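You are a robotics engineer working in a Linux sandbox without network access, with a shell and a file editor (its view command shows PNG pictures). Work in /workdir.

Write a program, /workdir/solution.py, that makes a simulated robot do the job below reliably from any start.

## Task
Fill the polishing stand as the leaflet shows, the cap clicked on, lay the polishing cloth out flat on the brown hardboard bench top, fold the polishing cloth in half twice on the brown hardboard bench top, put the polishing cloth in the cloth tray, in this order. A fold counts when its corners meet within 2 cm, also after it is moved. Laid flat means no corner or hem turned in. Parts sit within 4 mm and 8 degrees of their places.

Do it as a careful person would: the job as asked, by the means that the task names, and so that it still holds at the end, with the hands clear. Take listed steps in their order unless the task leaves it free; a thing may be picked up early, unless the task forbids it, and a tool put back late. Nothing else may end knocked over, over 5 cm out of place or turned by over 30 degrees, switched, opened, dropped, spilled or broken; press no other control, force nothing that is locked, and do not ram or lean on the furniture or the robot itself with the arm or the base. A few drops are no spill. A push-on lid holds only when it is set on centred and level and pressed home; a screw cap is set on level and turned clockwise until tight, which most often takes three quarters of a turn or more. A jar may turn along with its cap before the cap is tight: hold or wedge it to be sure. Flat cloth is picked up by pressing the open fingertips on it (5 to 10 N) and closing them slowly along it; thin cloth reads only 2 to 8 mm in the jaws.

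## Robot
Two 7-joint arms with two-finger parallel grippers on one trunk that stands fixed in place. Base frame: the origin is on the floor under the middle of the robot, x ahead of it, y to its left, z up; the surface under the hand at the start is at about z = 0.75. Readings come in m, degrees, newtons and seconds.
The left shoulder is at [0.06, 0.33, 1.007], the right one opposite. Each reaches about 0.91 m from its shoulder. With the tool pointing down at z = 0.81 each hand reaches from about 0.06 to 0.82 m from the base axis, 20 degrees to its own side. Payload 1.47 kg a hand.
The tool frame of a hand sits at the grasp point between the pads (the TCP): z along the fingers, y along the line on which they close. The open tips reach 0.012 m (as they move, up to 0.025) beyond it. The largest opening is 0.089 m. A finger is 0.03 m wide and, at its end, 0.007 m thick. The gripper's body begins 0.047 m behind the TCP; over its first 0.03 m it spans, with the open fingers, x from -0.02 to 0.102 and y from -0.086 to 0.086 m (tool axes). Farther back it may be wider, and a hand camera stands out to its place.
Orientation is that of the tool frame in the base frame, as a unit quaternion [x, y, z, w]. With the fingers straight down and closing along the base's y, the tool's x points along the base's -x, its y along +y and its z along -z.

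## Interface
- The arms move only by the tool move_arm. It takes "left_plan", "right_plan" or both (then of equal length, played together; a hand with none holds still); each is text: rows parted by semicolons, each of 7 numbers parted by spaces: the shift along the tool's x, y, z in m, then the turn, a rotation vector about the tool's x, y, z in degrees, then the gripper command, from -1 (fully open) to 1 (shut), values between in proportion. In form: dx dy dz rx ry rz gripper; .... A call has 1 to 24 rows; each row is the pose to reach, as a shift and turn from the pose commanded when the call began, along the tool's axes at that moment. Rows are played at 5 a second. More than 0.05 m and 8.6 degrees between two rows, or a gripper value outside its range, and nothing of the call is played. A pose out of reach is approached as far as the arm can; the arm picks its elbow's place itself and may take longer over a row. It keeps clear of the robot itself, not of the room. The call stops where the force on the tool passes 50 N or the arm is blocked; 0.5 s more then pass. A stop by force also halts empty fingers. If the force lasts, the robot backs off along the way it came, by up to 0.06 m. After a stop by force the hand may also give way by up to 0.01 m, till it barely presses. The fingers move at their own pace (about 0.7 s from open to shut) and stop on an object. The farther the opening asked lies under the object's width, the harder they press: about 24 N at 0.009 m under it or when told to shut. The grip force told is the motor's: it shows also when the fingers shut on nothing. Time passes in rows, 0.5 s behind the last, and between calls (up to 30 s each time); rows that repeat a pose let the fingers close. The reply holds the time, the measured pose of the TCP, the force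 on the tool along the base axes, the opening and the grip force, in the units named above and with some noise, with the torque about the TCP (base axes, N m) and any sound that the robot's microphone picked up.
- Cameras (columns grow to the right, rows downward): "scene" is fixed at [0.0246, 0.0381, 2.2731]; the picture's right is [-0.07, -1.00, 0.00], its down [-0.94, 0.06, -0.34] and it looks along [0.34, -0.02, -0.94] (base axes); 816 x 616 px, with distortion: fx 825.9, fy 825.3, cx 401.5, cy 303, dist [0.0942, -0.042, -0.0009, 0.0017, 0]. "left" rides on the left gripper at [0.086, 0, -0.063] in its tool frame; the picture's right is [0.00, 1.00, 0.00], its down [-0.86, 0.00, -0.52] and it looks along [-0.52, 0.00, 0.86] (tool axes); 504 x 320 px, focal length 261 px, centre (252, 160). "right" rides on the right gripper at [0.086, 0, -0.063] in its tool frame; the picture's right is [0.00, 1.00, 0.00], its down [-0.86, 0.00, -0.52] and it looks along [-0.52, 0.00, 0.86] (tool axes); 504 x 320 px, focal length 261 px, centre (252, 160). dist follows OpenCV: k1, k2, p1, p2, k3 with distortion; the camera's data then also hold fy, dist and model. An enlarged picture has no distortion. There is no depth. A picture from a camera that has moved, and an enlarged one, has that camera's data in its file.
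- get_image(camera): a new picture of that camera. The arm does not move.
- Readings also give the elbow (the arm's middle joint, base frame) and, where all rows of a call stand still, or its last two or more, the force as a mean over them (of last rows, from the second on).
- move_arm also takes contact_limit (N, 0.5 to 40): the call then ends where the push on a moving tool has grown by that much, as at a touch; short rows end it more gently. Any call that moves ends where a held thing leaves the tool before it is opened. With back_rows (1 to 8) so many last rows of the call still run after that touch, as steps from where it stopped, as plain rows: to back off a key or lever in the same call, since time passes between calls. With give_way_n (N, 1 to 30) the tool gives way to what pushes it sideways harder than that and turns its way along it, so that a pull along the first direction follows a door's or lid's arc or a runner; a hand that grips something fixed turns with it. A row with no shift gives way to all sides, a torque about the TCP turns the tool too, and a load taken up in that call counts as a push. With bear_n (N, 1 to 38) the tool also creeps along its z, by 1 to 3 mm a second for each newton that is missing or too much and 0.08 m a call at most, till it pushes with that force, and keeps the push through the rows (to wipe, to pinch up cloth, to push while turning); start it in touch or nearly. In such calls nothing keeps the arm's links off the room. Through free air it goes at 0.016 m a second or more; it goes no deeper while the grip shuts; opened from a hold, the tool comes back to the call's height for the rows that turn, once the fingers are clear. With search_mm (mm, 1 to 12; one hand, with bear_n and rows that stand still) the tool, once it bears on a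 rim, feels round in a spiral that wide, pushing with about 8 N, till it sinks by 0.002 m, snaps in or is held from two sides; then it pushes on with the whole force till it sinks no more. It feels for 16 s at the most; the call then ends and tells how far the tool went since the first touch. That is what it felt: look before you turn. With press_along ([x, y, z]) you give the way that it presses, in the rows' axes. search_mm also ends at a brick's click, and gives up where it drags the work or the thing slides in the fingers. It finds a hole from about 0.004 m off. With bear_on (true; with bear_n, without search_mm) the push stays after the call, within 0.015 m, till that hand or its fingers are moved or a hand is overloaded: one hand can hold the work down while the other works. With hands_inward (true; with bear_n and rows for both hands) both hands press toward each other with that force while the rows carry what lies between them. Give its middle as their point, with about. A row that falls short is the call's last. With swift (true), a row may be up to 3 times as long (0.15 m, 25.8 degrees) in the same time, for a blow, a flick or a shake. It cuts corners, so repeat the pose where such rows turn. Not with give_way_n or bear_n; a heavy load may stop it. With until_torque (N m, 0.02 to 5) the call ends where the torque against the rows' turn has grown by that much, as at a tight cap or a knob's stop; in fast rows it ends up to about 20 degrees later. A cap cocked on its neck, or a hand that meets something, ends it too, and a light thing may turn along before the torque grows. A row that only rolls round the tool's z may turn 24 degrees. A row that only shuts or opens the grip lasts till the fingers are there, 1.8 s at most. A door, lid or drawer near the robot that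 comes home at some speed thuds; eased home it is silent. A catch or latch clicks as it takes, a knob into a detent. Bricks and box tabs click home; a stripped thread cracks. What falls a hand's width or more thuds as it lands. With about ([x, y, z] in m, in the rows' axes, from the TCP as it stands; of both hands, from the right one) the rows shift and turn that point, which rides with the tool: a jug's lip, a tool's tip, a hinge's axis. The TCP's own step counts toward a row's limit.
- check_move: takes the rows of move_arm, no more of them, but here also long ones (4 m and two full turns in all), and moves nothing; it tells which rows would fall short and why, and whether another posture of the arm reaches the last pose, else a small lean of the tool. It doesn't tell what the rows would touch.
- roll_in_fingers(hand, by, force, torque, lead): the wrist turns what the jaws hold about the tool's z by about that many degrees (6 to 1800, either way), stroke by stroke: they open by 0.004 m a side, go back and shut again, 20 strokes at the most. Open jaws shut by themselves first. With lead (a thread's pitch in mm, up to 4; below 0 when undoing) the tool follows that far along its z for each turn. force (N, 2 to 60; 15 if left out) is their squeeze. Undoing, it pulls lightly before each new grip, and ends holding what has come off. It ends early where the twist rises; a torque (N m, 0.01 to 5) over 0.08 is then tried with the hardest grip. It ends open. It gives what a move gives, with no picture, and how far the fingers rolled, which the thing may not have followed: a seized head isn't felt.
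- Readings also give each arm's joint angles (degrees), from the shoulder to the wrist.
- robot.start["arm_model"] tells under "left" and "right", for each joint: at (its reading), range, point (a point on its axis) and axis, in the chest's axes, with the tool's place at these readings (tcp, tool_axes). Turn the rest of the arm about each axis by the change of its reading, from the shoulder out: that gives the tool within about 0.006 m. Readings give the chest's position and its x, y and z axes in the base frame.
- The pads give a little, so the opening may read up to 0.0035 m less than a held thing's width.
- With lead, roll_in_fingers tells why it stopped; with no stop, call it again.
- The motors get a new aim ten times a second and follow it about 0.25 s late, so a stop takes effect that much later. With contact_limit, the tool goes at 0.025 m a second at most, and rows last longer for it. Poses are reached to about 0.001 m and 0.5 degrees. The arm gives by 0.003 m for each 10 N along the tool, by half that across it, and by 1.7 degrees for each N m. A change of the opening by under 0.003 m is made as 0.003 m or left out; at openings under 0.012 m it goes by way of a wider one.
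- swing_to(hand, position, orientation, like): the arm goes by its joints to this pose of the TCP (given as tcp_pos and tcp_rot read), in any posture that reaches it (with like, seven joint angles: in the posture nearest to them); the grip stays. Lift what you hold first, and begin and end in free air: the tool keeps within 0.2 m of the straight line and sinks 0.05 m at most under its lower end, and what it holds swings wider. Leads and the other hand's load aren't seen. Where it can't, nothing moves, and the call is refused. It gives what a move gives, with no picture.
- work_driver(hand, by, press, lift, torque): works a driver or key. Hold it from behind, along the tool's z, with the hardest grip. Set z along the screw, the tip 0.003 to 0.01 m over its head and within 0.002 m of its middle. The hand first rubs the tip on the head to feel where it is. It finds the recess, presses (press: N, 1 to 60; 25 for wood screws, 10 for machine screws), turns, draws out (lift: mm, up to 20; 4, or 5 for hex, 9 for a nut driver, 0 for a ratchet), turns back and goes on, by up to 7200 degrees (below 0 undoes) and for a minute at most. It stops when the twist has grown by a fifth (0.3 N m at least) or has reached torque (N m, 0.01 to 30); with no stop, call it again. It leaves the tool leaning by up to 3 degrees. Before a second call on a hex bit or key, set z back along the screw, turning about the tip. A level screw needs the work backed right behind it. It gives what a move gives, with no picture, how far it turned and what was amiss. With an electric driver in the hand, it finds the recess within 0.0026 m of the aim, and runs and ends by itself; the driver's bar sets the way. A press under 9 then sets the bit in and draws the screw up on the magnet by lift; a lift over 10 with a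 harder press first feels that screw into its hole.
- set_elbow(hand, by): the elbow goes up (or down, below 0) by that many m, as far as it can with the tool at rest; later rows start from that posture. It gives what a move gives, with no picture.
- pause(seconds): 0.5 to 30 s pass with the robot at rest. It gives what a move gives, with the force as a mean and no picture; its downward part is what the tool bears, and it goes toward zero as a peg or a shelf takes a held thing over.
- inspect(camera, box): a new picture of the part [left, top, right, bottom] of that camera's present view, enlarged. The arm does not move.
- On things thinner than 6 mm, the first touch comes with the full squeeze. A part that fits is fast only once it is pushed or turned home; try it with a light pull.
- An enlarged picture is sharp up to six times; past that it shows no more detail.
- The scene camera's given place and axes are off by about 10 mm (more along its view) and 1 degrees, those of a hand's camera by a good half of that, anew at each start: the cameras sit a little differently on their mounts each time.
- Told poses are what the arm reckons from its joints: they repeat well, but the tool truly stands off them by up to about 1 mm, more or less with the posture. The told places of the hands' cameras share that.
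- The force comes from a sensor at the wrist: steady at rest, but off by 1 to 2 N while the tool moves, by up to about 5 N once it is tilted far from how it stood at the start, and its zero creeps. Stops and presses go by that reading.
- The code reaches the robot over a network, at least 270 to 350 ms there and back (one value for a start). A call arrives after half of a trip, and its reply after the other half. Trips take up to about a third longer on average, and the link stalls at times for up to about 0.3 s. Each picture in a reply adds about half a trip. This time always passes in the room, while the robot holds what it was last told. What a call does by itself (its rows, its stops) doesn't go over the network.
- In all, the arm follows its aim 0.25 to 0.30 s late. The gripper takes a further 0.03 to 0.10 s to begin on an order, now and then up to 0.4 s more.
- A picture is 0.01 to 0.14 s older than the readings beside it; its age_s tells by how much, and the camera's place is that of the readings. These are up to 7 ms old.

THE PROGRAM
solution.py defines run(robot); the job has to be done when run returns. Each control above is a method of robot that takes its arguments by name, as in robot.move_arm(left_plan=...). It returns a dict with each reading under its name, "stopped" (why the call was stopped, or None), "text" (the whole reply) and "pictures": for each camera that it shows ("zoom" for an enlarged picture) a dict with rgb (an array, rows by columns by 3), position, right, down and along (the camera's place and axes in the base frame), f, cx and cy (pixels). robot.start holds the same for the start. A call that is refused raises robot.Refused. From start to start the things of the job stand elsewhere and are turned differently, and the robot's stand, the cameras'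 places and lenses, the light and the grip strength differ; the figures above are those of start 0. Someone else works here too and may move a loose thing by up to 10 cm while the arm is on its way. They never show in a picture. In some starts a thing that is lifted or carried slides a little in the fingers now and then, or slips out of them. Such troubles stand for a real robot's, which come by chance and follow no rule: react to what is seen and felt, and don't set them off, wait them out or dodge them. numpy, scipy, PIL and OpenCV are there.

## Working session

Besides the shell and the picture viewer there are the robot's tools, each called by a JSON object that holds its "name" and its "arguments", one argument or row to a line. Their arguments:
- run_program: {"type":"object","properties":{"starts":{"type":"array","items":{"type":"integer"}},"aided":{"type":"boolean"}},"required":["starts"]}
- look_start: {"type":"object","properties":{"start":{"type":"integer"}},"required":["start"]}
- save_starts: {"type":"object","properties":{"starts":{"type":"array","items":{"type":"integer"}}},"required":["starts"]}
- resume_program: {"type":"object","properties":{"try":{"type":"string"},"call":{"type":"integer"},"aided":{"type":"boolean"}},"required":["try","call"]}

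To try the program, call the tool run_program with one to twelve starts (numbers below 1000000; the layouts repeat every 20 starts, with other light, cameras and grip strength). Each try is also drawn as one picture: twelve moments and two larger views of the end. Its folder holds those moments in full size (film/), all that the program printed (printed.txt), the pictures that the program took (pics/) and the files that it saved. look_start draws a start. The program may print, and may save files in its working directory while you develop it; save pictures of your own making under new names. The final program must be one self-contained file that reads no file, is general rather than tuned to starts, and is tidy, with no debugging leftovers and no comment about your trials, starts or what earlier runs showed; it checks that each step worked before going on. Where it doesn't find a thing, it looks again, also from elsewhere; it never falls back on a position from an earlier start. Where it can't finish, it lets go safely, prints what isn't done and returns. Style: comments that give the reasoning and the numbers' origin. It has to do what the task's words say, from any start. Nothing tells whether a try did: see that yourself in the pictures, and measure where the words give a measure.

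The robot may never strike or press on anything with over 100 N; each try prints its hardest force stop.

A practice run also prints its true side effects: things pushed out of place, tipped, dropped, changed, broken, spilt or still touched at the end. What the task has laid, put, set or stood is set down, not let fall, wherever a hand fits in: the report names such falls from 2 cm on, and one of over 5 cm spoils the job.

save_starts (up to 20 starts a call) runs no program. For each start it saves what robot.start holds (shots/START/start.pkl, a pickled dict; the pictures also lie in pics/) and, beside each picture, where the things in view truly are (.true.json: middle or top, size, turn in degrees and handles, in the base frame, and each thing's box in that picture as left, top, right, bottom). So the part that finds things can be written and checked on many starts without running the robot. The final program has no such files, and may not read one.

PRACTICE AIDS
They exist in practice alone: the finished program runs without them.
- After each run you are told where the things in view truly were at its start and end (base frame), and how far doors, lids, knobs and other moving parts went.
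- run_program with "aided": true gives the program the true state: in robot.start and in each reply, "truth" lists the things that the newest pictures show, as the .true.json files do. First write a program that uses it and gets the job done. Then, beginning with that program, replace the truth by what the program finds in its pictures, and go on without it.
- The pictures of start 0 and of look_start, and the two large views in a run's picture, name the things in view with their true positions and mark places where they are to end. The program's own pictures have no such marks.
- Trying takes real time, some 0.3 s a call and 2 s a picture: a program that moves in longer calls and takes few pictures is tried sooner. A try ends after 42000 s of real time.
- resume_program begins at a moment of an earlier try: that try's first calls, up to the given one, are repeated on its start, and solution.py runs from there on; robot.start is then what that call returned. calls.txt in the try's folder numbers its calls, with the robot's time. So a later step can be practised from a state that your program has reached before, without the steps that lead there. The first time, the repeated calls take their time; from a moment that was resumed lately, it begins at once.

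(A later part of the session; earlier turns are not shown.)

```bash
cd /workdir; cat exp/lib2.py exp/c2.py dev/debug.py; cat dev/short.sh dev/mont.py dev/fake.py dev/build.py
```

```text
def left_of(u): return np.array([-u[1],u[0]])
def spun(u,a): return turn(UP,a)[:2,:2]@u
def hand_points(p,R,w):
    P=[np.stack(np.meshgrid(*[np.linspace(a,b,max(2,int((b-a)/0.015)+1)) for a,b in zip(*box)]),-1).reshape(-1,3) for box in finger_boxes(w)[-2:]+[([-0.045,-0.05,-0.25],[0.05,0.05,-0.047]),([0.05,-0.045,-0.11],[0.105,0.045,-0.047])]]
    return moved(frame(p,R),np.concatenate(P))
def hands_gap(poses,w=0.04):
    A,B=[hand_points(p,R,w) for p,R in poses]
    return spatial.cKDTree(A).query(B)[0].min()
PARTS=('compound bar','felt wheel','alloy polish','polish cap')
class Base:
    def __init__(s,rig,n):
        s.rig,s.z=rig,0.7502; s.L,s.R=rig.left,rig.right; s.n=0; s.shots=[]; s.tops=[]
        s.L.mount,s.R.mount=np.array(KNOWN[n][0]),np.array(KNOWN[n][1])
        s.stand=np.array(KNOWN[n][2]); s.b=s.stand[:2]+[0.065,-0.335]; s.front=s.b[0]-0.37
        s.site=np.array([s.front+0.185,s.b[1]+(0.045 if n==9 else 0.02)]); s.chart=Chart(s.site-0.4,s.site+0.4,0.001)
        s.obst=np.concatenate([moved(frame(s.stand),STAND.cloud),moved(frame(s.stand+at(RING,0.01)),BOTTLE.cloud)])
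    def ready(s):
        rig=s.rig
        rig.swing(s.R,np.array([0.35,-0.35,1.10]),tool(0,0)); rig.swing(s.L,*camera_pose(at(s.site+[0,0.2],s.z+0.40),0,31))
        rig.look(s.L); P=[t for t in REC[-1]['truth'] if t['name'] in PARTS and t['centre'][1]-s.b[1]<0.25]
        for k,t in enumerate(sorted(P,key=lambda t:-t['size'][2])):
            p=at(t['centre'],s.z+t['size'][2]*0.7+0.018); R=tool(wrap(t['yaw'],90))
            rig.travel({s.L:(p+0.05*UP,R,t['size'][0]+0.02)},s.z+0.15); rig.go(s.L,p,step=0.015); rig.set_grip(s.L,0)
            rig.travel({s.L:(at(s.b+[-0.33+0.05*k,0.60],s.z+0.14),R,None)},s.z+0.18,0.048); rig.set_grip(s.L,0.06)
        log('cleared',len(P),rig.reply['clock'])
    def look(s,tag):
        s.rig.travel({a:(*camera_pose(at(s.site+[-0.01,sg*0.14],s.z+0.40),0,31),OPEN) for a,sg in((s.L,1),(s.R,-1))},0.90,0.048)
        V=[s.rig.look(a) for a in(s.L,s.R)]; REC[-1]['tag']=tag; REC[-1]['site']=s.site
        o=Outline(V,s.chart,s.z); c=[t for q in REC[-2:] for t in q['truth'] if t['name']=='polishing cloth']; s.n+=1
        im=V[-1].sample(V[-1].rgb,s.chart.points(s.z))[...,::-1].copy()
        cv2.polylines(im,[s.chart.pixel(o.points).round().astype(np.int32)],True,(255,0,0),1)
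        for k in o.corners: cv2.circle(im,tuple(s.chart.pixel(k.xy).astype(int).tolist()),7,(0,0,255),2 if k.flaw<1.6 else 1)
        C=np.array(c[0]['own_corners']); s.C=C; D=lambda i,j:np.linalg.norm(C[i]-C[j]); s.open=c[0]['lies_open']
        for q in C: cv2.circle(im,tuple(s.chart.pixel(q).astype(int).tolist()),4,(0,160,0),-1)
        log('LOOK',tag,'t=%.0f n=%d'%(s.rig.reply['clock'],s.rig.robot.n),'open',s.open,'top %.0f'%(1000*c[0]['top_z']-750),'area %.2f'%(o.area/0.09),'sides',*['%.0f'%(1000*D(i,(i+1)%4)) for i in range(4)],'diag %.0f %.0f'%(1000*D(0,2),1000*D(1,3)),'flaws',*['%.1f'%k.flaw for k in o.corners if k.flaw<3])
        cv2.imwrite('top_%02d_%s.png'%(s.n,tag),im[::-1,::-1][180:610,180:620]); dump('rec',REC)
        return o
    def snap(s,arm,tag):
        im=s.rig.robot.inspect(camera=arm.name,box=[162,180,342,315])['pictures']['zoom']['rgb']
        cv2.imwrite('z_%02d_%02d_%s.png'%(s.n,len(s.shots),tag),cv2.resize(np.ascontiguousarray(im[...,::-1]),(360,270),interpolation=cv2.INTER_AREA)); s.shots.append(tag)
    def peek(s,arm,tag):
        s.rig.look(arm); c=[t for t in REC[-1]['truth'] if t['name']=='polishing cloth']
        if c: log('  ',tag,((np.array(c[0]['own_corners'])-arm.tip)*1000).round().astype(int).tolist())
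    def move(s,paths,step=0.025,**k):
        r=s.rig.follow({a:[(*a.leaning(t,R),None) for t,R in path] for a,path in paths.items()},step,onward=True,**k)
        if r and 'contact_limit' not in k: log('  move:',r[:70])
        return r
    def hover(s,spots,w):
        """spots {arm:(xy,R)}"""
        rig=s.rig; goals={}
        for a in rig.arms:
            if a in spots: goals[a]=(*a.leaning(at(spots[a][0],s.z+0.075),spots[a][1],w),w)
            else: goals[a]=(at(s.site+[-0.06,0.33 if a is s.L else -0.33],1.02),tool(0),OPEN)
        idle=[a for a in rig.arms if a not in spots]
        if idle: rig.travel({idle[0]:goals.pop(idle[0])},0.9,0.048)
        r=rig.travel(goals,s.z+0.14,0.048)
        if r: log('  hover',r[:80])
        return r
    def land(s,spots,w,F):
        rig=s.rig
        rig.follow({a:[(*a.leaning(at(xy,s.z+0.016),R,w),None)] for a,(xy,R) in spots.items()},0.011,onward=True)
        rig.play({a:[(a.p,a.R,a.grip)]*6 for a in spots},onward=True,bear_n=F)
    def pinch(s,spots,w,F=7):
        rig=s.rig; a0=list(spots)[-1]
        if s.hover(spots,w): return False
        s.land(spots,w,F); h={a:a.tip[2]-s.z for a in spots}; s.snap(a0,'press')
        rig.play({a:[(a.p,a.R,x) for x in np.linspace(a.grip,0,7)[1:]] for a in spots},onward=True,bear_n=F)
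        log('  pinch',' '.join('%s h %.1f F %.0f w %.1f lean %.0f'%(a.name[0],h[a]*1000,a.force[2],a.width*1000,np.degrees(np.arccos(-a.R[2,2]))) for a in spots)); s.snap(a0,'shut')
        return all(a.width>0.0012 for a in spots)
    def drop(s,arms):
        s.rig.play({a:[(a.p+0.004*UP,a.R,0.04)]*2 for a in arms},onward=True); s.rig.follow({a:[(a.p+0.06*UP,None,None)] for a in arms},0.02,onward=True)
    def stretch(s,most):
        rig,L,R=s.rig,s.L,s.R; u=unit(at(L.p-R.p,0))
        for k in range(4):
            gap=np.linalg.norm(L.tip-R.tip)
            if gap>most-0.002 or (R.force-L.force)@u>2.5: break
            rig.follow({L:[(L.p+(most-gap)/2*u,None,None)],R:[(R.p-(most-gap)/2*u,None,None)]},0.004,onward=True,contact_limit=1.5)
        gap=np.linalg.norm(L.tip-R.tip)
        log('  taut at %.0f'%(1000*gap),'pull %.1f'%((R.force-L.force)@u/2),'w',L.width,R.width)
        return gap-0.001*max(0,(R.force-L.force)@u/2)
    def release(s,arms,d,mode,w=0.04,h=0.005):
        rig=s.rig; d=at(d,0); a0=arms[-1]; s.snap(a0,'laid')
        if mode=='press':
            rig.play({a:[(a.p,a.R,0)]*4 for a in arms},onward=True,bear_n=3)
            rig.play({a:[(a.p+d*x/2,a.R,x) for x in np.linspace(0,w,7)[1:]] for a in arms},onward=True,bear_n=3); s.snap(a0,'open')
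        else:
            rig.play({a:[(a.p+d*x/2,a.R,x) for x in np.linspace(0,w,5)[1:]] for a in arms},onward=True); s.snap(a0,'open')
            if mode=='sweep': rig.follow({a:[(at(a.p+d*0.012,a.p[2]+s.z+h-a.tip[2]),None,None),(at(a.p+d*0.05,a.p[2]+s.z+h-a.tip[2]),None,None)] for a in arms},0.012,onward=True)
        rig.follow({a:[(a.p-0.03*a.R[:,2],None,None),(a.p-0.03*a.R[:,2]+0.04*UP,None,None)] for a in arms},0.015,onward=True)
class Cloth(Base):
    def spread(s,o,style,rel,flip):
        L,R=s.L,s.R; K=o.corners; opts=[]; w={'edge':0.036,'on':0.036,'diag':0.04}[style]
        for i,j in itertools.permutations(range(len(K)),2):
            a,b=K[i],K[j]; d=np.linalg.norm(a.xy-b.xy)
            if not 0.09<d<0.33 or (o.middle-a.xy)@left_of(b.xy-a.xy)<0: continue
            da,db=[np.linalg.norm(s.C[:,:2]-k.xy,axis=1) for k in (a,b)]
            cost=a.flaw+b.flaw+min(da.min(),0.04)*200+min(db.min(),0.04)*200+12*((da.argmin()-db.argmin())%2==0)
            P=[]
            for k,sg in((a,-1),(b,1)):
                e,dd=spun(k.inward,45*sg),spun(k.inward,-45*sg)
                xy=k.xy+{'edge':0.019*e+(w/2-0.004)*dd,'on':0.019*e+(w/2+0.006)*dd,'diag':(w/2+0.008)*k.inward}[style]
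                P.append((xy,heading(e),0 if style!='diag' else 45*sg))
            for order in((L,R),(R,L)):
                line=wrap(heading((b.xy-a.xy)*(1 if order[0] is L else -1))+90)
                if abs(line)>115: continue
                for fa,fb,ta,tb in itertools.product((0,180),(0,180),(0,30,-30),(0,30,-30)):
                    sp={arm:(xy,e+off+f+t,(-90 if arm is L else 90)+off+f+t) for arm,(xy,e,off),f,t in zip(order,P,(fa,fb),(ta,tb))}
                    opts.append((cost+abs(line)/100+(abs(ta)+abs(tb))/20+0.7*((order[0] is R)!=flip)+sum(abs(arm.twist(at(v[0],0),tool(v[1])))/500 for arm,v in sp.items()),sp,line,order[0] is R))
        x0,yc,z=s.site[0]-0.135,s.site[1],s.z; sg={L:1,R:-1}
        def way(sp,line,t):
            m0=(sp[L][0]+sp[R][0])/2; half=np.linalg.norm(sp[L][0]-sp[R][0])/2; ang=wrap(heading(sp[L][0]-sp[R][0])-90)
            m=m0+t*(np.array([x0+0.27,yc])-m0)
            return {a:(at(m+sg[a]*(half+t*t*max(0,0.075-half))*direction(90+ang*(1-t)),z+0.08+0.25*min(1,1.5*t)),tool(sp[a][1]+t*wrap(sp[a][2]-sp[a][1]))) for a in(L,R)}
        for cost,sp,line,flipped in sorted(opts,key=lambda x:x[0])[:400]:
            W=[way(sp,line,t) for t in(0,0.33,0.66,1)]
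            if any(abs(a.twist(*q[a]))>150 for q in W for a in(L,R)) or any(abs(a.twist(at([x0,yc+sg[a]*0.13],z),tool(sp[a][2])))>152 for a in (L,R)): continue
            if any(np.linalg.norm(v[0]-a.shoulder)>0.725 or clearance(hand_boxes(w),at(v[0],z+0.022),tool(v[1]),s.obst)<0.008 for a,v in sp.items()): continue
            if all(hands_gap(q.values())>0.025 for q in W): break
        else: log('  no pair'); return False
        log('  pair cost %.1f line %.0f flip %d'%(cost,line,flipped),'ends',[round(wrap(sp[a][2])) for a in(L,R)],'miss',[int(1000*np.linalg.norm(s.C[:,:2]-sp[a][0],axis=1).min()) for a in(L,R)])
        if not s.pinch({a:(sp[a][0],tool(sp[a][1])) for a in(L,R)},w): s.drop([L,R]); return True
        s.move({a:[way(sp,line,t)[a] for t in np.linspace(0,1,7)] for a in(L,R)},0.03)
        half=s.stretch(0.285)/2; s.snap(R,'hang')
        s.move({a:[(np.array([x0+x,yc+sg[a]*half,z+h]),tool(sp[a][2])) for x,h in((0.335,0.325),(0.335,0.305),(0.27,0.265),(0.17,0.17),(0.05,0.05),(0.0,0.02),(0,0.007))] for a in(L,R)},0.03)
        log('  laid w',L.width,R.width)
        s.release([L,R],np.array([-1.0,0]),rel); return True
    def square(s):
        C=s.C[:,:2]; m=C.mean(0); o=np.argsort([heading(c-m) for c in C]); C=C[o]
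        a=heading(sum(spun(c-m,-90*k) for k,c in enumerate(C)))
        return C,np.array([m+0.3/2**0.5*direction(a+90*k) for k in range(4)])
    def pull(s,k,F):
        C,T=s.square(); L,R=s.L,s.R; i,j=(k,k+2) if C[k][1]>C[k+2][1] else (k+2,k); m=C.mean(0)
        sp={a:(C[q]+0.03*unit(m-C[q]),tool(0)) for a,q in((L,i),(R,j))}
        if s.hover(sp,0.0): return
        s.land(sp,0.0,F); sh={a:at(T[q]-C[q]+0.004*unit(C[q]-m),0) for a,q in((L,i),(R,j))}; n=int(max(np.linalg.norm(v) for v in sh.values())/0.006)+2
        s.rig.play({a:[(a.p+sh[a]*t,a.R,0) for t in np.linspace(0,1,n)[1:]] for a in sp},onward=True,bear_n=F)
        log('  pull',[(v[:2]*1000).round().tolist() for v in sh.values()],L.force,R.force)
        s.rig.follow({a:[(a.p+0.02*UP,None,None),(a.p+0.07*UP,None,None)] for a in sp},0.015,onward=True)
    def fold(s,sp,d,h,end,rel,w,tilt=0):
        """sp {arm:(xy,yaw)}; d drag direction; end: where the middle of the crease is to end"""
        arms=list(sp); z=s.z; m=np.mean([v[0] for v in sp.values()],0); axis=at(left_of(d),0)
        if not s.pinch({a:(xy,R) for a,(xy,R) in sp.items()},w): s.drop(arms); return False
        s.move({a:[(at(xy,z+h+0.02),R)] for a,(xy,R) in sp.items()},0.015)
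        if len(arms)==2: s.stretch(np.linalg.norm(s.L.tip-s.R.tip)+0.012)
        s.peek(arms[-1],'hang'); off={a:a.tip[:2]-np.mean([b.tip[:2] for b in arms],0) for a in arms}
        s.lay({a:(off[a],sp[a][1]) for a in arms},d,h,end,rel,tilt); return True
    def lay(s,sp,d,h,end,rel,tilt=0):
        axis=at(left_of(d),0)
        s.move({a:[(at(end+off-d*x,s.z+y),turn(axis,tilt*t)@R) for x,y,t in((h+0.035,h+0.02,0),(h+0.035,h+0.008,0),(h-0.02,h-0.025,0.2),(0.025,0.035,1),(0,0.014,1))] for a,(off,R) in sp.items()},0.018)
        s.release(list(sp),d,rel,0.03,0.02)
    def scoop(s,o,n,theta,deep,w=0.05):
        R=s.R; rig=s.rig; c,n,along,across=o.axes(n); v=left_of(n); P=o.points-c; band=np.abs(P@v)<0.02; m=c+n*(P[band]@n).max()
        R0=min((tool(heading(v)),tool(heading(-v))),key=lambda A:abs(R.twist(at(m,0),A))); A=turn(at(v,0),theta)@R0; y=A[:,1]*np.sign(A[:2,1]@n)
        def pose(inside,h,w): return at(m-n*inside,s.z+h+0.007*math.sin(math.radians(theta)))-y*w/2-tip_reach(w)*A[:,2],A,w
        rig.travel({s.L:(at(s.site+[-0.06,0.33],1.02),tool(0),OPEN)},0.9,0.048)
        if theta==0:
            if not s.pinch({R:(m-n*(0.03-0.003),A)},0.06): s.drop([R]); return
        else:
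            rig.travel({R:pose(-0.008,0.06,w)},0.88,0.048); rig.go(R,*pose(-0.008,0.008,w),step=0.012); rig.go(R,*pose(-0.008,-0.004,w),step=0.002,contact_limit=2)
            h=R.p[2]-pose(0,0,w)[0][2]+0.0006; s.snap(R,'down')
            rig.follow({R:[pose(-0.008,h,w),pose(deep,h,w)]},0.008,onward=True); s.snap(R,'in')
            rig.play({R:[pose(deep,h,x) for x in np.linspace(w,0.01,7)[1:]]+[(*pose(deep,h,0.008)[:2],0.0)]*2},onward=True); s.snap(R,'shut')
            log('  scoop h %.1f w %.1f'%(h*1000,R.width*1000),R.force)
        t=R.tip; s.move({R:[(at(t-at(n,0)*0.02,s.z+0.06),A),(at(t-at(n,0)*0.06,s.z+0.17),R0)]},0.015); s.peek(R,'carried'); log('  w %.1f'%(R.width*1000))
        s.lay({R:(np.zeros(2),R0)},n,0.145,s.spine,'air',20)
def run(robot):
    import traceback
    n=start_no(robot); robot=record(robot); rig=Rig(robot); L,R=rig.left,rig.right
    try:
        c=Cloth(rig,n); c.ready(); k=sorted(KNOWN).index(n)
        style=('edge','on','diag')[k%3]; rel=('sweep','press')[k//3%2]; log('VARIANT',k,style,rel)
        o=c.look('heap')
        for it in range(4):
            if not c.spread(o,style,rel,it%2==1): break
            o=c.look('spread%d'%it)
            if c.open>0.8 and all(min(np.linalg.norm(k.xy-q[:2]) for k in o.corners)<0.008 for q in c.C): break
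        for it in range(2):
            if c.open<0.7 or c.open>0.97: break
            C,T=c.square(); c.pull(int(np.linalg.norm(C[0]-C[2])>np.linalg.norm(C[1]-C[3])),4); o=c.look('pull%d'%it)
        if c.open>0.84:
            two=k%2==1; X,Y=np.array([1.0,0]),np.array([0,1.0]); r1=('air','sweep')[k//2%2]; log('FOLD two',two,r1)
            m,u,al,ac=o.axes(Y if two else X); v=left_of(u)
            if two:   # ridge along x, the left hand far
                sp={L:(m-v*(ac/2-0.02),tool(heading(-v))),R:(m+v*(ac/2-0.02),tool(heading(-v)))}
                c.fold(sp,-u,0.15,c.site-0.085*Y,r1,0.05)
            else:
                sp={L:(m+v*(ac/2-0.02),tool(heading(-v))),R:(m-v*(ac/2-0.02),tool(heading(v)))}
                c.fold(sp,-u,0.15,c.site-0.075*X,r1,0.05)
            o=c.look('fold1'); m,u,al,ac=o.axes(X if two else Y); v=left_of(u)
            if two:
                c.spine=c.site-0.04*X; sp={L:(m+v*(ac/2-0.018),tool(heading(v),-8)),R:(m-v*(ac/2-0.018),tool(heading(-v),-8))}
            else:
                c.spine=c.site-0.02*Y; sp={R:(m,tool(heading(-v)))}
            c.fold(sp,-u,0.15,c.spine,r1,0.06); o=c.look('fold2')
            for it in range(2):
                theta,deep=((40,0.02),(25,0.012),(0,0))[(k//4+it)%3]; log('CARRY',theta)
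                c.scoop(o,-u,theta,deep); o=c.look('carry%d'%it)
    except Exception:
        log(traceback.format_exc())
    log('end',rig.reply['clock'],time.process_time())
    dump('rec',REC)
import pickle, os, time
np.set_printoptions(precision=4, suppress=True, linewidth=200)
def dump(name, obj):
    pickle.dump(obj, open(name + '.pkl', 'wb'))
def truth(reply, name):
    return [t for t in reply.get('truth', []) if t['name'] == name]
def show(arm, tag=''):
    print(tag, arm.name, 'p', arm.p, 'yaw %.1f' % heading(arm.R[:, 0]), 'z', arm.R[:, 2], 'w %.4f' % arm.width, 'F', arm.force, 'q', arm.joints)
class Timed:
    def __init__(s, robot): s.r=robot; s.start=robot.start; s.Refused=robot.Refused; s.log=[]; s.clock=0
    def __getattr__(s, n):
        f=getattr(s.r,n)
        def g(**k):
            t=time.time(); r=f(**k); c=r.get('clock',s.clock)
            s.log.append((n,round(time.time()-t,1),round(c-s.clock,1))); s.clock=c
            return r
        return g
_log = open('log.txt', 'w')
def log(*a):
    print(*a, file=_log); _log.flush()
def show(arm, tag=''):
    log(tag, arm.name, 'p', arm.p, 'yaw %.1f' % heading(arm.R[:, 0]), 'w %.4f' % arm.width, 'F', arm.force, 'q', arm.joints.round().astype(int))
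def resume_start(robot):
    """a resumed program's start lacks the arm model"""
    if 'arm_model' not in robot.start:
        robot.start['arm_model'] = pickle.load(open('/workdir/shots/0/start.pkl', 'rb'))['arm_model']
        if 'left_tcp_pos' not in robot.start:
            robot.start.update(robot.pause(seconds=0.5))
def cloth_truth(robot, tag, camera='scene'):
    r = robot.get_image(camera=camera); c = truth(r, 'polishing cloth')
    if c: log(tag, 'own', c[0]['own_corners'], 'open', c[0]['lies_open'], 'top', c[0]['top_z'], {k:v for k,v in c[0].items() if k not in ('own_corners','lies_open','top_z','name','corners')})
    return (c[0] if c else None), r

REC=[]
def record(robot):
    """keep every picture with the truth beside it; log stops"""
    look, play = Rig.look, Rig.play
    class Tap:
        def __init__(s): s.start=robot.start; s.Refused=robot.Refused; s.n=0; s.last=None
        def __getattr__(s, name):
            f=getattr(robot,name)
            def g(**k):
                try: r=f(**k)
                except robot.Refused as e:
                    log('   REFUSED',name,e); raise
                s.n+=1; s.last=r
                if r.get('stopped') and 'contact_limit' not in k and 'search_mm' not in k: log('   STOP call',s.n,r['stopped'][:110])
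                if 'heard' in r.get('text',''): log('   HEARD call',s.n,r.get('heard'),[l for l in r['text'].split('\n') if 'heard' in l])
                return r
            return g
    tap=Tap()
    def look2(rig, arm):
        v=look(rig,arm); r=tap.last
        REC.append(dict(n=tap.n,arm=arm.name,pic=r['pictures'][arm.name],w=arm.width,truth=r.get('truth',[]),mount=arm.mount.copy(),bench=arm.bench))
        return v
    Rig.look=look2
    return tap

START_NO={(0.444, 0.3534): 0, (0.4466, 0.2643): 1, (0.3981, 0.3147): 2, (0.4156, 0.4625): 3, (0.2696, 0.6718): 4, (0.382, 0.2616): 5, (0.3504, 0.4794): 6, (0.4366, 0.459): 7, (0.3668, 0.4252): 8, (0.4635, 0.4424): 9, (0.4086, 0.2178): 10, (0.3868, 0.2539): 11, (0.4096, 0.4556): 12, (0.3576, 0.2939): 13, (0.3585, 0.293): 14, (0.4745, 0.3374): 15, (0.4254, 0.4139): 16, (0.4508, 0.2736): 17, (0.4539, 0.4523): 18, (0.3817, 0.262): 19}
KNOWN={9: ([0.0035, -0.0018, 0.0229, -0.0064, 0.0025, -0.0015], [0.0024, 0.0001, 0.0194, -0.0029, 0.0046, 0.0081], [0.5843, 0.4941, 0.7499]), 8: ([0.0027, -0.0024, 0.0037, 0.0023, -0.0011, -0.0001], [0.0043, 0.0018, 0.005, -0.0115, 0.0068, 0.0024], [0.635, 0.5453, 0.7493]), 7: ([-0.0069, 0.0035, -0.004, -0.0045, -0.0096, 0.0035], [-0.0011, -0.0082, -0.0055, 0.008, -0.0088, 0.0033], [0.5349, 0.5437, 0.7496]), 1: ([0.0038, -0.0044, 0.0007, -0.0043, 0.0072, 0.0057], [0.0012, -0.0053, 0.0081, 0.0004, 0.0001, -0.0174], [0.5834, 0.3451, 0.7503]), 0: ([0.0001, 0.004, -0.0035, -0.0121, 0.0007, -0.0014], [-0.0038, 0.0015, 0.0036, 0.0011, -0.0076, 0.0024], [0.5847, 0.3448, 0.7503]), 5: ([-0.0018, -0.0022, 0.0058, 0.0114, 0.0087, 0.0011], [-0.0042, 0.0005, 0.0047, 0.002, 0.0036, 0.0105], [0.5856, 0.3452, 0.7506]), 2: ([0.0001, -0.0001, 0.0092, 0.0046, -0.0127, -0.0071], [0.0027, 0.0049, 0.0024, -0.0055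, -0.0057, 0.003], [0.5341, 0.3951, 0.7504]), 11: ([0.0013, -0.001, 0.0083, 0.0016, -0.0007, -0.0066], [0.0041, -0.0022, -0.0041, -0.0076, -0.0023, 0.0016], [0.634, 0.3455, 0.7501]), 4: ([-0.0006, 0.0042, 0.0036, 0.0008, 0.0077, 0.0074], [-0.0035, -0.0016, -0.002, -0.001, -0.0031, 0.0107], [0.6362, 0.394, 0.7498]), 10: ([-0.0005, 0.0011, 0.0034, 0.0008, -0.006, -0.0057], [-0.0009, 0.0022, 0.0077, 0.0023, 0.0063, 0.0046], [0.6351, 0.3458, 0.7503]), 6: ([0.0034, -0.003, -0.0003, 0.0078, 0.011, -0.0148], [-0.0006, -0.0074, 0.0115, -0.0095, -0.0021, -0.0025], [0.6358, 0.5457, 0.7504]), 12: ([0.0015, 0.0035, 0.0174, -0.0057, 0.0011, 0.0021], [-0.0002, -0.001, -0.0016, -0.0039, 0.0112, -0.0158], [0.5848, 0.4443, 0.7506])}
def start_no(robot):
    p=np.array(robot.start['left_tcp_pos'][:2]); return min(START_NO.items(),key=lambda e:np.linalg.norm(p-e[0]))[1]
#!/bin/bash
sed -E 's/stopped in row ([0-9]+) \((left|right) hand\): the force on the tool changed by as much as was asked; the commanded pose now lies on the row.s line, as far along as the tool got/TOUCH\1/; s/np.float64//g; s/np.int64//g; s/([0-9]\.[0-9]{4})[0-9]+/\1/g; s/ +/ /g' "$@" | grep -vE '^(left|right) joints allow|^chest|^(left|right) elbow'
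import sys, cv2, numpy as np
def mont(files, out, cols=2, scale=1.0, labels=None):
    ims=[cv2.imread(f) if isinstance(f,str) else f for f in files]
    ims=[cv2.resize(i,None,fx=scale,fy=scale,interpolation=cv2.INTER_AREA if scale<1 else cv2.INTER_CUBIC) if scale!=1 else i.copy() for i in ims]
    h=max(i.shape[0] for i in ims); w=max(i.shape[1] for i in ims)
    rows=(len(ims)+cols-1)//cols
    M=np.zeros((rows*h,cols*w,3),np.uint8)
    for k,i in enumerate(ims):
        if labels: cv2.putText(i,str(labels[k]),(5,18),0,0.55,(0,0,0),3); cv2.putText(i,str(labels[k]),(5,18),0,0.55,(0,255,255),1)
        M[k//cols*h:k//cols*h+i.shape[0],k%cols*w:k%cols*w+i.shape[1]]=i
    cv2.imwrite(out,M)
if __name__=='__main__':
    import os
    fs=sys.argv[4:]
    mont(fs,sys.argv[1],int(sys.argv[2]),float(sys.argv[3]),[os.path.basename(f)[:-4] for f in fs])
"""a kinematic stand-in for the robot that replays the nearest recorded picture: catches plain errors"""
import sys,pickle,os,numpy as np
from scipy.spatial.transform import Rotation as Ro
d=sys.argv[1]; os.chdir('/tmp')
rec=pickle.load(open('/workdir/'+d+'/rec.pkl','rb'))
class Fake:
    class Refused(Exception): pass
    def __init__(s):
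        s.start=pickle.load(open('/workdir/shots/%d/start.pkl'%(int(d.split('start')[1])%20),'rb')); s.s=dict(s.start); s.s.update(stopped=None,text=''); s.z={}
    def move_arm(s,**k):
        for a in('left','right'):
            if a+'_plan' in k:
                rows=np.array([[float(x) for x in r.split()] for r in k[a+'_plan'].split(';')]); prev=np.zeros(7)
                for r in rows:
                    assert np.linalg.norm(r[:3]-prev[:3])<=0.05 and np.degrees((Ro.from_rotvec(np.radians(r[3:6]))*Ro.from_rotvec(np.radians(prev[3:6])).inv()).magnitude())<=8.6 and abs(r[6])<=1,(r,prev); prev=r
                R=Ro.from_quat(s.s[a+'_tcp_rot']); s.s[a+'_tcp_pos']=s.s[a+'_tcp_pos']+R.apply(r[:3]); s.s[a+'_tcp_rot']=(R*Ro.from_rotvec(np.radians(r[3:6]))).as_quat()
                w=(1-r[6])/2*0.089; s.s[a+'_width']=w if w>0.001 else s.s[a+'_width']-0.02 if s.s[a+'_width']>0.041 else max(0.003,s.s[a+'_width'])
        return dict(s.s)
    def swing_to(s,hand,position,orientation,like): s.s[hand+'_tcp_pos']=np.array(position); s.s[hand+'_tcp_rot']=orientation; return dict(s.s)
    def inspect(s,camera,box): return dict(pictures=dict(zoom=dict(rgb=np.zeros((30,40,3),np.uint8))),text='')
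    def pause(s,seconds): return dict(s.s)
    def get_image(s,camera):
        R=Ro.from_quat(s.s[camera+'_tcp_rot']); c=s.s[camera+'_tcp_pos']+R.apply([0.086,0,-0.063]); al=R.apply([-0.52,0,0.86])
        q=min([q for q in rec if q['arm']==camera],key=lambda q:np.linalg.norm(c+0.15*al-q['pic']['position']-0.15*np.array(q['pic']['along']))+0.5*np.linalg.norm(c-q['pic']['position']))
        if len(sys.argv)>3: s.k=getattr(s,'k',0)+1; Q=[x for x in rec if x['arm']=='right'][6:]; q=Q[min(len(Q)-1,s.k//int(sys.argv[3]))] if s.k>1 else q
        return dict(pictures={camera:q['pic']},truth=q['truth'],clock=0,text='')
g={}; exec(compile(open('/workdir/solution.py').read(),'solution.py','exec'),g); g['run'](Fake()); print(open('log.txt').read()[-int(sys.argv[2]):])
"""build.py [exp/file.py ...]: join the sources (and an experiment) into solution.py; lines ending in #D are for experiments only"""
import sys,glob,re
parts=[open(f).read().strip('\n') for f in sorted(glob.glob('/workdir/src/*.py'))]
if len(sys.argv)>1:
    parts.append(open('/workdir/dev/debug.py').read())
    parts+= [open(f).read() for f in sys.argv[1:]]
else:
    parts=['\n'.join(l for l in p.split('\n') if not l.rstrip().endswith('#D')) for p in parts]
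open('/workdir/solution.py','w').write('\n\n\n'.join(parts).rstrip('\n')+'\n')
compile(open('/workdir/solution.py').read(),'solution.py','exec')
```

```bash
cd /workdir; ls runs/010_start6 | head -80; cat runs/010_start6/log.txt | cut -c1-220; cat runs/010_start2/log.txt | cut -c1-220
```

```text
calls.txt
film
film.png
log.txt
pics
printed.txt
rec.pkl
solution.py
top_01_heap.png
top_02_spread0.png
top_03_spread1.png
top_04_spread2.png
top_05_spread3.png
top_06_pull0.png
top_07_pull1.png
top_08_fold1.png
top_09_fold2.png
top_10_carry0.png
top_11_carry1.png
z_01_00_press.png
z_01_01_shut.png
z_01_02_hang.png
z_01_03_laid.png
z_01_04_open.png
z_02_05_press.png
z_02_06_shut.png
z_03_07_press.png
z_03_08_shut.png
z_04_09_press.png
z_04_10_shut.png
z_07_11_press.png
z_07_12_shut.png
z_07_13_laid.png
z_07_14_open.png
z_08_15_press.png
z_08_16_shut.png
z_08_17_laid.png
z_08_18_open.png
z_09_19_down.png
z_09_20_in.png
z_09_21_shut.png
z_09_22_laid.png
z_09_23_open.png
z_10_24_press.png
z_10_25_shut.png
z_10_26_laid.png
z_10_27_open.png
   SHORT clock: 25.7 | left_tcp_pos: [0.4185, 0.4398, 0.8231] | left_tcp_rot: [0.998, 0.054, 0.01, -0.014] | left_wrist_force: [-1.6, -1.9, 20.9] | left_wrist_torque: [0.52, 0.15, 0.13] | left_width: 0.0472 | left_grasp_
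   STOP call 12 stopped in row 3 (left hand): the held thing left the tool; the commanded pose is now the measured one
   HEARD call 18 thud ['heard: thud']
cleared 3 42.4
VARIANT 5 diag press
LOOK heap t=47 n=22 open 0.34 top 56 area 0.32 sides 96 90 222 246 diag 154 272 flaws 2.8 1.1
  pair cost 9.1 line -90 flip 0 ends [45, 135] miss [29, 30]
  pinch l h 5.7 F 7 w 14.0 lean 0 r h 2.1 F 7 w 2.5 lean 1
  taut at 205 pull 1.9 w 0.0043 0.0025
  laid w 0.0043 0.0025
LOOK spread0 t=90 n=40 open 0.67 top 34 area 0.72 sides 240 176 308 299 diag 376 329 flaws 1.1 0.7 3.0 2.1
  pair cost 3.8 line -64 flip 1 ends [135, 45] miss [29, 31]
  pinch l h 1.7 F 7 w 0.0 lean 0 r h 1.4 F 8 w 2.5 lean 1
LOOK spread1 t=114 n=52 open 0.72 top 37 area 0.76 sides 251 175 311 301 diag 381 336 flaws 1.3 1.1
  pair cost 5.1 line -64 flip 1 ends [135, 45] miss [28, 31]
  pinch l h 1.4 F 7 w 0.0 lean 0 r h 1.4 F 7 w 2.5 lean 0
LOOK spread2 t=135 n=63 open 0.73 top 35 area 0.75 sides 244 174 309 301 diag 369 340 flaws 1.1 0.7 1.6
  pair cost 4.1 line -64 flip 1 ends [135, 45] miss [31, 30]
  pinch l h 1.7 F 6 w 0.0 lean 0 r h 1.3 F 8 w 2.5 lean 1
LOOK spread3 t=156 n=74 open 0.74 top 35 area 0.76 sides 248 174 307 301 diag 370 341 flaws 2.0 0.9 1.4
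  pull [[21.0, 81.0], [-4.0, -10.0]] [-0.7 -1.2  4.2] [0.2 1.4 3.4]
LOOK pull0 t=173 n=82 open 0.87 top 20 area 0.90 sides 276 258 307 309 diag 379 427 flaws 0.9 0.6 1.2 2.6
  pull [[-29.0, 2.0], [20.0, -28.0]] [ 0.5  0.8 -0.4] [-0.6  1.8  4. ]
LOOK pull1 t=193 n=91 open 0.92 top 21 area 0.96 sides 269 298 313 303 diag 402 428 flaws 1.2 1.1 1.5 2.5
FOLD two True air
  pinch l h 1.9 F 8 w 2.9 lean 1 r h 1.7 F 8 w 7.2 lean 0
  taut at 285 pull 0.6 w 0.0029 0.0025
   hang [[-10, -8, -138], [279, 105, -137], [283, 100, -140], [-11, -13, -138]]
LOOK fold1 t=228 n=108 open 0.51 top 20 area 0.54 sides 313 7 318 6 diag 315 316 flaws 1.0 1.2 1.5 1.3
  pinch l h 3.8 F 5 w 6.5 lean 8 r h 3.6 F 7 w 5.0 lean 8
  taut at 120 pull 4.6 w 0.0065 0.0047
   hang [[-65, 120, -134], [-46, 121, -133], [-48, 121, -141], [-60, 114, -140]]
LOOK fold2 t=266 n=125 open 0.27 top 21 area 0.28 sides 21 4 6 14 diag 20 7 flaws 1.4 1.1 1.5 1.4
CARRY 25
  scoop h 0.1 w 5.8 [ 0.5  0.7 -0.4]
   carried [[-59, 68, -131], [-22, 75, -133], [-32, 80, -137], [-53, 65, -136]]
  w 5.0
LOOK carry0 t=305 n=144 open 0.26 top 26 area 0.28 sides 78 9 11 72 diag 78 19 flaws 1.2 1.0 2.6 1.1
CARRY 0
  pinch r h 2.4 F 6 w 6.1 lean 0
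   carried [[-69, 64, -120], [-36, 69, -130], [-46, 70, -135], [-62, 63, -132]]
  w 5.0
LOOK carry1 t=346 n=162 open 0.27 top 25 area 0.28 sides 46 8 20 28 diag 44 23 flaws 1.2 0.8 1.3 1.2
end 345.5 11.888079293
   HEARD call 9 thud, thud ['heard: thud, thud']
   HEARD call 16 thud ['heard: thud']
   HEARD call 21 thud ['heard: thud']
cleared 4 65.6
VARIANT 2 diag sweep
LOOK heap t=69 n=29 open 0.34 top 68 area 0.34 sides 107 114 225 245 diag 196 266 flaws 2.6 2.3 2.7 1.3 1.5 1.8 1.0
  pair cost 3.8 line 35 flip 0 ends [-135, -45] miss [26, 29]
  pinch l h 1.3 F 8 w 2.3 lean 0 r h 1.6 F 7 w 2.0 lean 0
  taut at 230 pull 1.7 w 0.0023 0.002
  laid w 0.0023 0.002
LOOK spread0 t=113 n=48 open 0.96 top 20 area 1.05 sides 307 287 291 309 diag 421 423 flaws 2.1 1.5 0.4 1.3
  pull [[-1.0, -0.0], [-10.0, -8.0]] [-0.6  0.2  1.7] [-0.1  0.   0.5]
LOOK pull0 t=128 n=57 open 0.97 top 20 area 1.06 sides 308 296 295 309 diag 429 424 flaws 1.6 1.6 0.4 1.9
  pull [[1.0, 6.0], [6.0, 0.0]] [-0.1  0.3 -0.2] [-0.4 -0.1  0.1]
LOOK pull1 t=143 n=65 open 0.97 top 20 area 1.07 sides 308 296 296 310 diag 429 426 flaws 1.7 1.6 0.6 1.4
FOLD two False sweep
  pinch l h 1.1 F 7 w 2.3 lean 0 r h 1.5 F 8 w 2.3 lean 1
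  taut at 281 pull 1.3 w 0.0023 0.0023
   hang [[13, 298, -139], [1, -11, -136], [-12, -18, -133], [0, 287, -136]]
LOOK fold1 t=180 n=83 open 0.51 top 18 area 0.56 sides 310 10 307 13 diag 318 299 flaws 1.5 2.3 0.8 0.2
  pinch r h 1.7 F 7 w 2.3 lean 0
   hang [[71, 8, -142], [60, -7, -141], [6, -84, -165], [61, 118, -165]]
LOOK fold2 t=220 n=102 open 0.32 top 46 area 0.33 sides 11 136 140 58 diag 147 54 flaws 0.8 2.8 1.8 1.3
CARRY 40
  scoop h -0.3 w 2.0 [-0.1  1.1  1.9]
   carried [[34, 38, -148], [49, 21, -139], [-73, 22, -168], [16, 133, -168]]
  w 2.0
LOOK carry0 t=255 n=122 open 0.25 top 65 area 0.25 sides 75 107 146 43 diag 119 118 flaws 2.7 2.9 1.6 1.4 0.9 2.5 1.9
CARRY 25
  scoop h -0.1 w 6.5 [0.7 1.7 5.5]
   carried [[65, -1, -106], [14, -37, -95], [29, -9, -165], [31, 69, -165]]
  w 3.6
LOOK carry1 t=289 n=141 open 0.31 top 48 area 0.32 sides 93 86 88 125 diag 58 173 flaws 2.5 1.9 1.0
end 288.8 6.15227155
```

```bash
cd /workdir; mkdir -p v; python3 dev/mont.py v/z6.png 6 0.7 $(ls runs/010_start6/z_*.png | head -36); python3 - <<'E'
import json,glob
d=json.load(open(glob.glob('/workdir/shots/0/pics/*scene.true.json')[0]))
for t in (d if isinstance(d,list) else d['things']):
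    if 'cloth' in t['name']: print(t)
E
```

```text
{'name': 'polishing cloth', 'centre': [0.49, 0.036, 0.77], 'corners': [[0.587, -0.031, 0.765], [0.566, 0.107, 0.752], [0.341, 0.056, 0.751], [0.384, -0.024, 0.776]], 'top_z': 0.813, 'own_corners': [[0.58, 0.094, 0.751], [0.581, -0.023, 0.751], [0.522, -0.059, 0.751], [0.341, 0.056, 0.751]], 'lies_open': 0.32, 'box': [354, 294, 445, 424]}
{'name': 'cloth tray', 'centre': [0.58, -0.373, 0.765], 'size': [0.23, 0.23, 0.03], 'yaw': -126.0, 'tilt': 0, 'foot_top_z': [0.75, 0.78], 'box': [524, 211, 685, 339]}
```

View /workdir/v/z6.png

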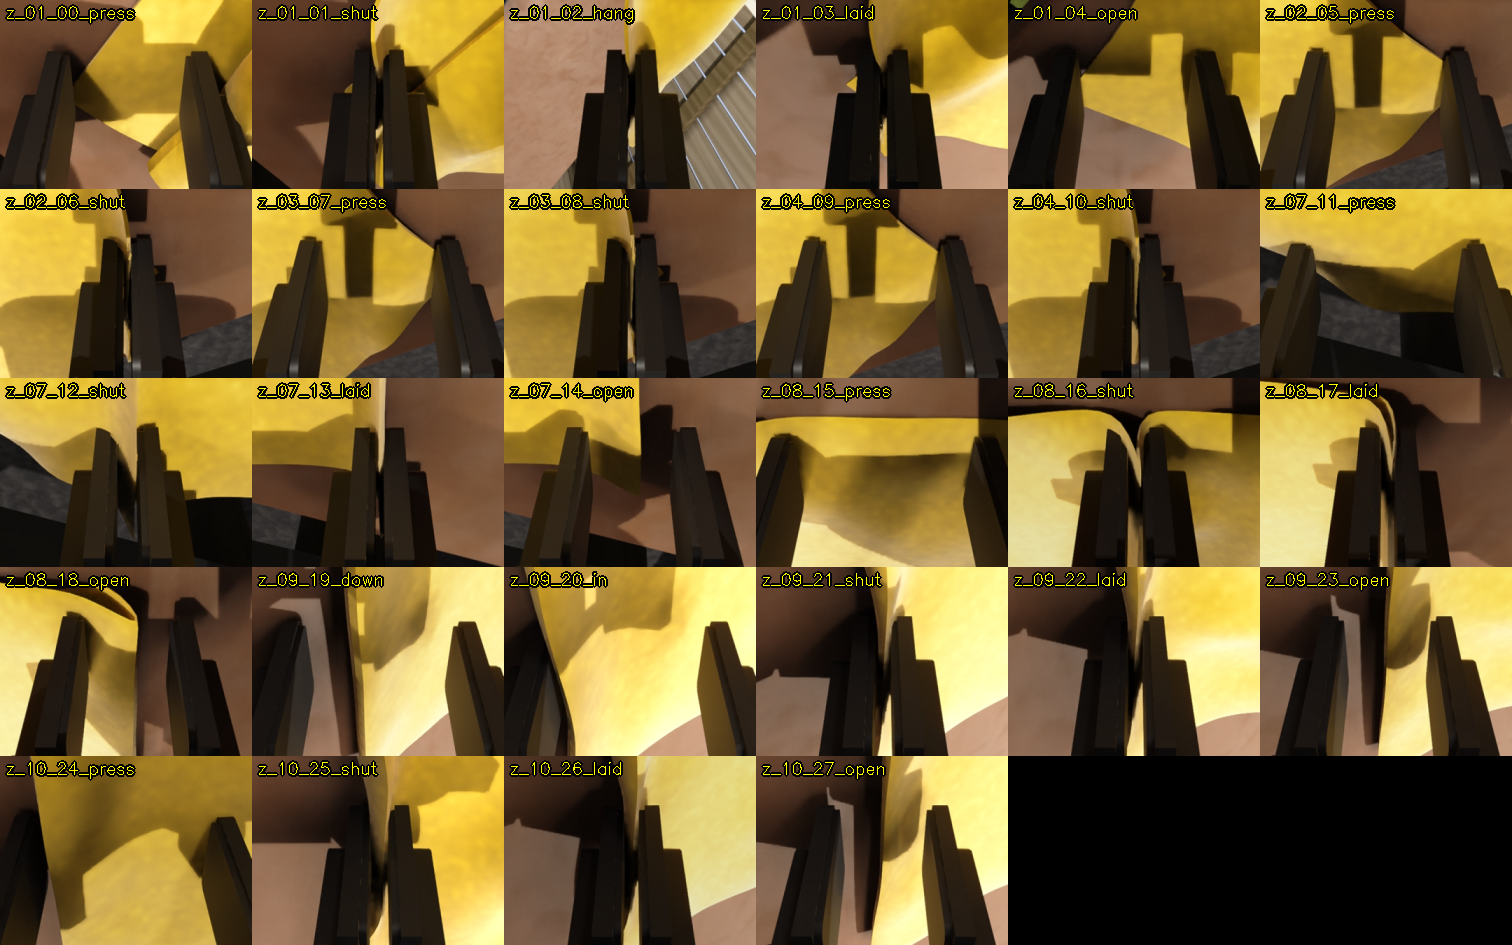

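```bash
cd /workdir; python3 dev/mont.py v/z2.png 6 0.7 $(ls runs/010_start2/z_*.png | head -18) $(ls runs/010_start7/z_*.png | head -18); cat runs/010_start7/log.txt | cut -c1-200
```

```text
   HEARD call 13 thud ['heard: thud']
cleared 3 49.0
VARIANT 6 edge sweep
LOOK heap t=54 n=22 open 0.32 top 64 area 0.31 sides 113 98 204 248 diag 176 263 flaws 1.0
  pair cost 8.9 line -86 flip 0 ends [90, 90] miss [28, 22]
  pinch l h 3.8 F 6 w 11.7 lean 1 r h 1.7 F 6 w 0.0 lean 0
LOOK spread0 t=77 n=33 open 0.31 top 63 area 0.30 sides 108 107 198 255 diag 180 266 flaws 2.3 2.9 1.0
  pair cost 8.5 line -83 flip 0 ends [90, 90] miss [26, 23]
  pinch l h 4.6 F 8 w 14.4 lean 0 r h 2.5 F 8 w 13.7 lean 0
   STOP call 40 stopped in row 3 (right hand): the held thing left the tool; the commanded pose is now the measured one
  taut at 285 pull 0.2 w 0.0047 0.0
  laid w 0.0051 0.0
   SHORT clock: 108.6 | left_tcp_pos: [0.2604, 0.3695, 0.7811] | left_tcp_rot: [0.705, 0.709, -0.001, 0.001] | left_wrist_force: [0.1, -0.1, 0.8] | left_wrist_torque: [-0.01, -0.03, 0.0] | left_width:
LOOK spread1 t=115 n=52 open 0.34 top 46 area 0.34 sides 221 70 152 179 diag 288 114 flaws 1.2 2.4
  pair cost 16.2 line 55 flip 0 ends [90, -60] miss [22, 25]
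  pinch l h 8.7 F 6 w 15.2 lean 5 r h 2.9 F 7 w 2.3 lean 0
  taut at 200 pull 1.5 w 0.0152 0.0023
  laid w 0.0152 0.0023
   SHORT clock: 150.7 | left_tcp_pos: [0.231, 0.3255, 0.7788] | left_tcp_rot: [0.706, 0.708, -0.018, -0.017] | left_wrist_force: [0.2, 0.3, 1.4] | left_wrist_torque: [-0.03, -0.06, -0.01] | left_width
LOOK spread2 t=157 n=71 open 0.69 top 39 area 0.77 sides 224 306 211 210 diag 348 318 flaws 2.0 0.7 1.4 3.0
  pair cost 3.2 line 2 flip 1 ends [90, 90] miss [25, 25]
  pinch l h 1.5 F 7 w 1.6 lean 0 r h 1.6 F 6 w 2.0 lean 1
  taut at 266 pull 1.6 w 0.0016 0.002
  laid w 0.0016 0.002
   SHORT clock: 187.8 | left_tcp_pos: [0.2229, 0.3603, 0.7794] | left_tcp_rot: [0.706, 0.707, -0.019, -0.017] | left_wrist_force: [-0.5, 0.1, 0.5] | left_wrist_torque: [-0.01, -0.09, 0.0] | left_width
LOOK spread3 t=195 n=90 open 0.97 top 11 area 1.05 sides 314 288 267 278 diag 429 378 flaws 2.4 2.5 1.3 1.9
  pull [[-3.0, 18.0], [26.0, -28.0]] [ 0.  -1.2  3.6] [-1.2  1.5  4.4]
LOOK pull0 t=210 n=98 open 0.98 top 8 area 1.07 sides 312 306 278 274 diag 433 391 flaws 1.4 2.8 2.4 1.0 1.4
FOLD two False sweep
  pinch l h 1.6 F 7 w 2.3 lean 0 r h 1.8 F 7 w 2.3 lean 0
  taut at 286 pull 1.5 w 0.0023 0.0023
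   hang [[31, 296, -134], [25, 299, -136], [-6, -10, -137], [-5, -1, -134]]
LOOK fold1 t=247 n=117 open 0.52 top 15 area 0.56 sides 4 315 5 310 diag 312 312 flaws 1.3 1.1 1.5 1.0
  pinch r h 2.4 F 7 w 3.1 lean 1
   hang [[42, -6, -142], [11, -7, -161], [17, -22, -158], [34, -15, -145]]
LOOK fold2 t=282 n=136 open 0.29 top 30 area 0.30 sides 56 17 23 38 diag 41 38 flaws 1.4 1.0 1.4 1.8 2.3
CARRY 25
  scoop h -0.0 w 6.2 [0.  1.5 2.6]
   carried [[62, -7, -103], [45, 15, -160], [47, -13, -163], [52, -29, -137]]
  w 3.1
LOOK carry0 t=315 n=155 open 0.28 top 36 area 0.29 sides 68 8 51 34 diag 62 54 flaws 2.3 0.7 2.0 2.0 2.8
CARRY 0
  pinch r h 2.8 F 7 w 3.1 lean 0
   carried [[57, 9, -63], [-22, 37, -148], [9, 8, -161], [46, -10, -140]]
  w 3.1
LOOK carry1 t=349 n=173 open 0.28 top 45 area 0.29 sides 141 59 33 72 diag 104 85 flaws 2.2 1.3 2.2 1.2
end 348.9 11.303233329
```

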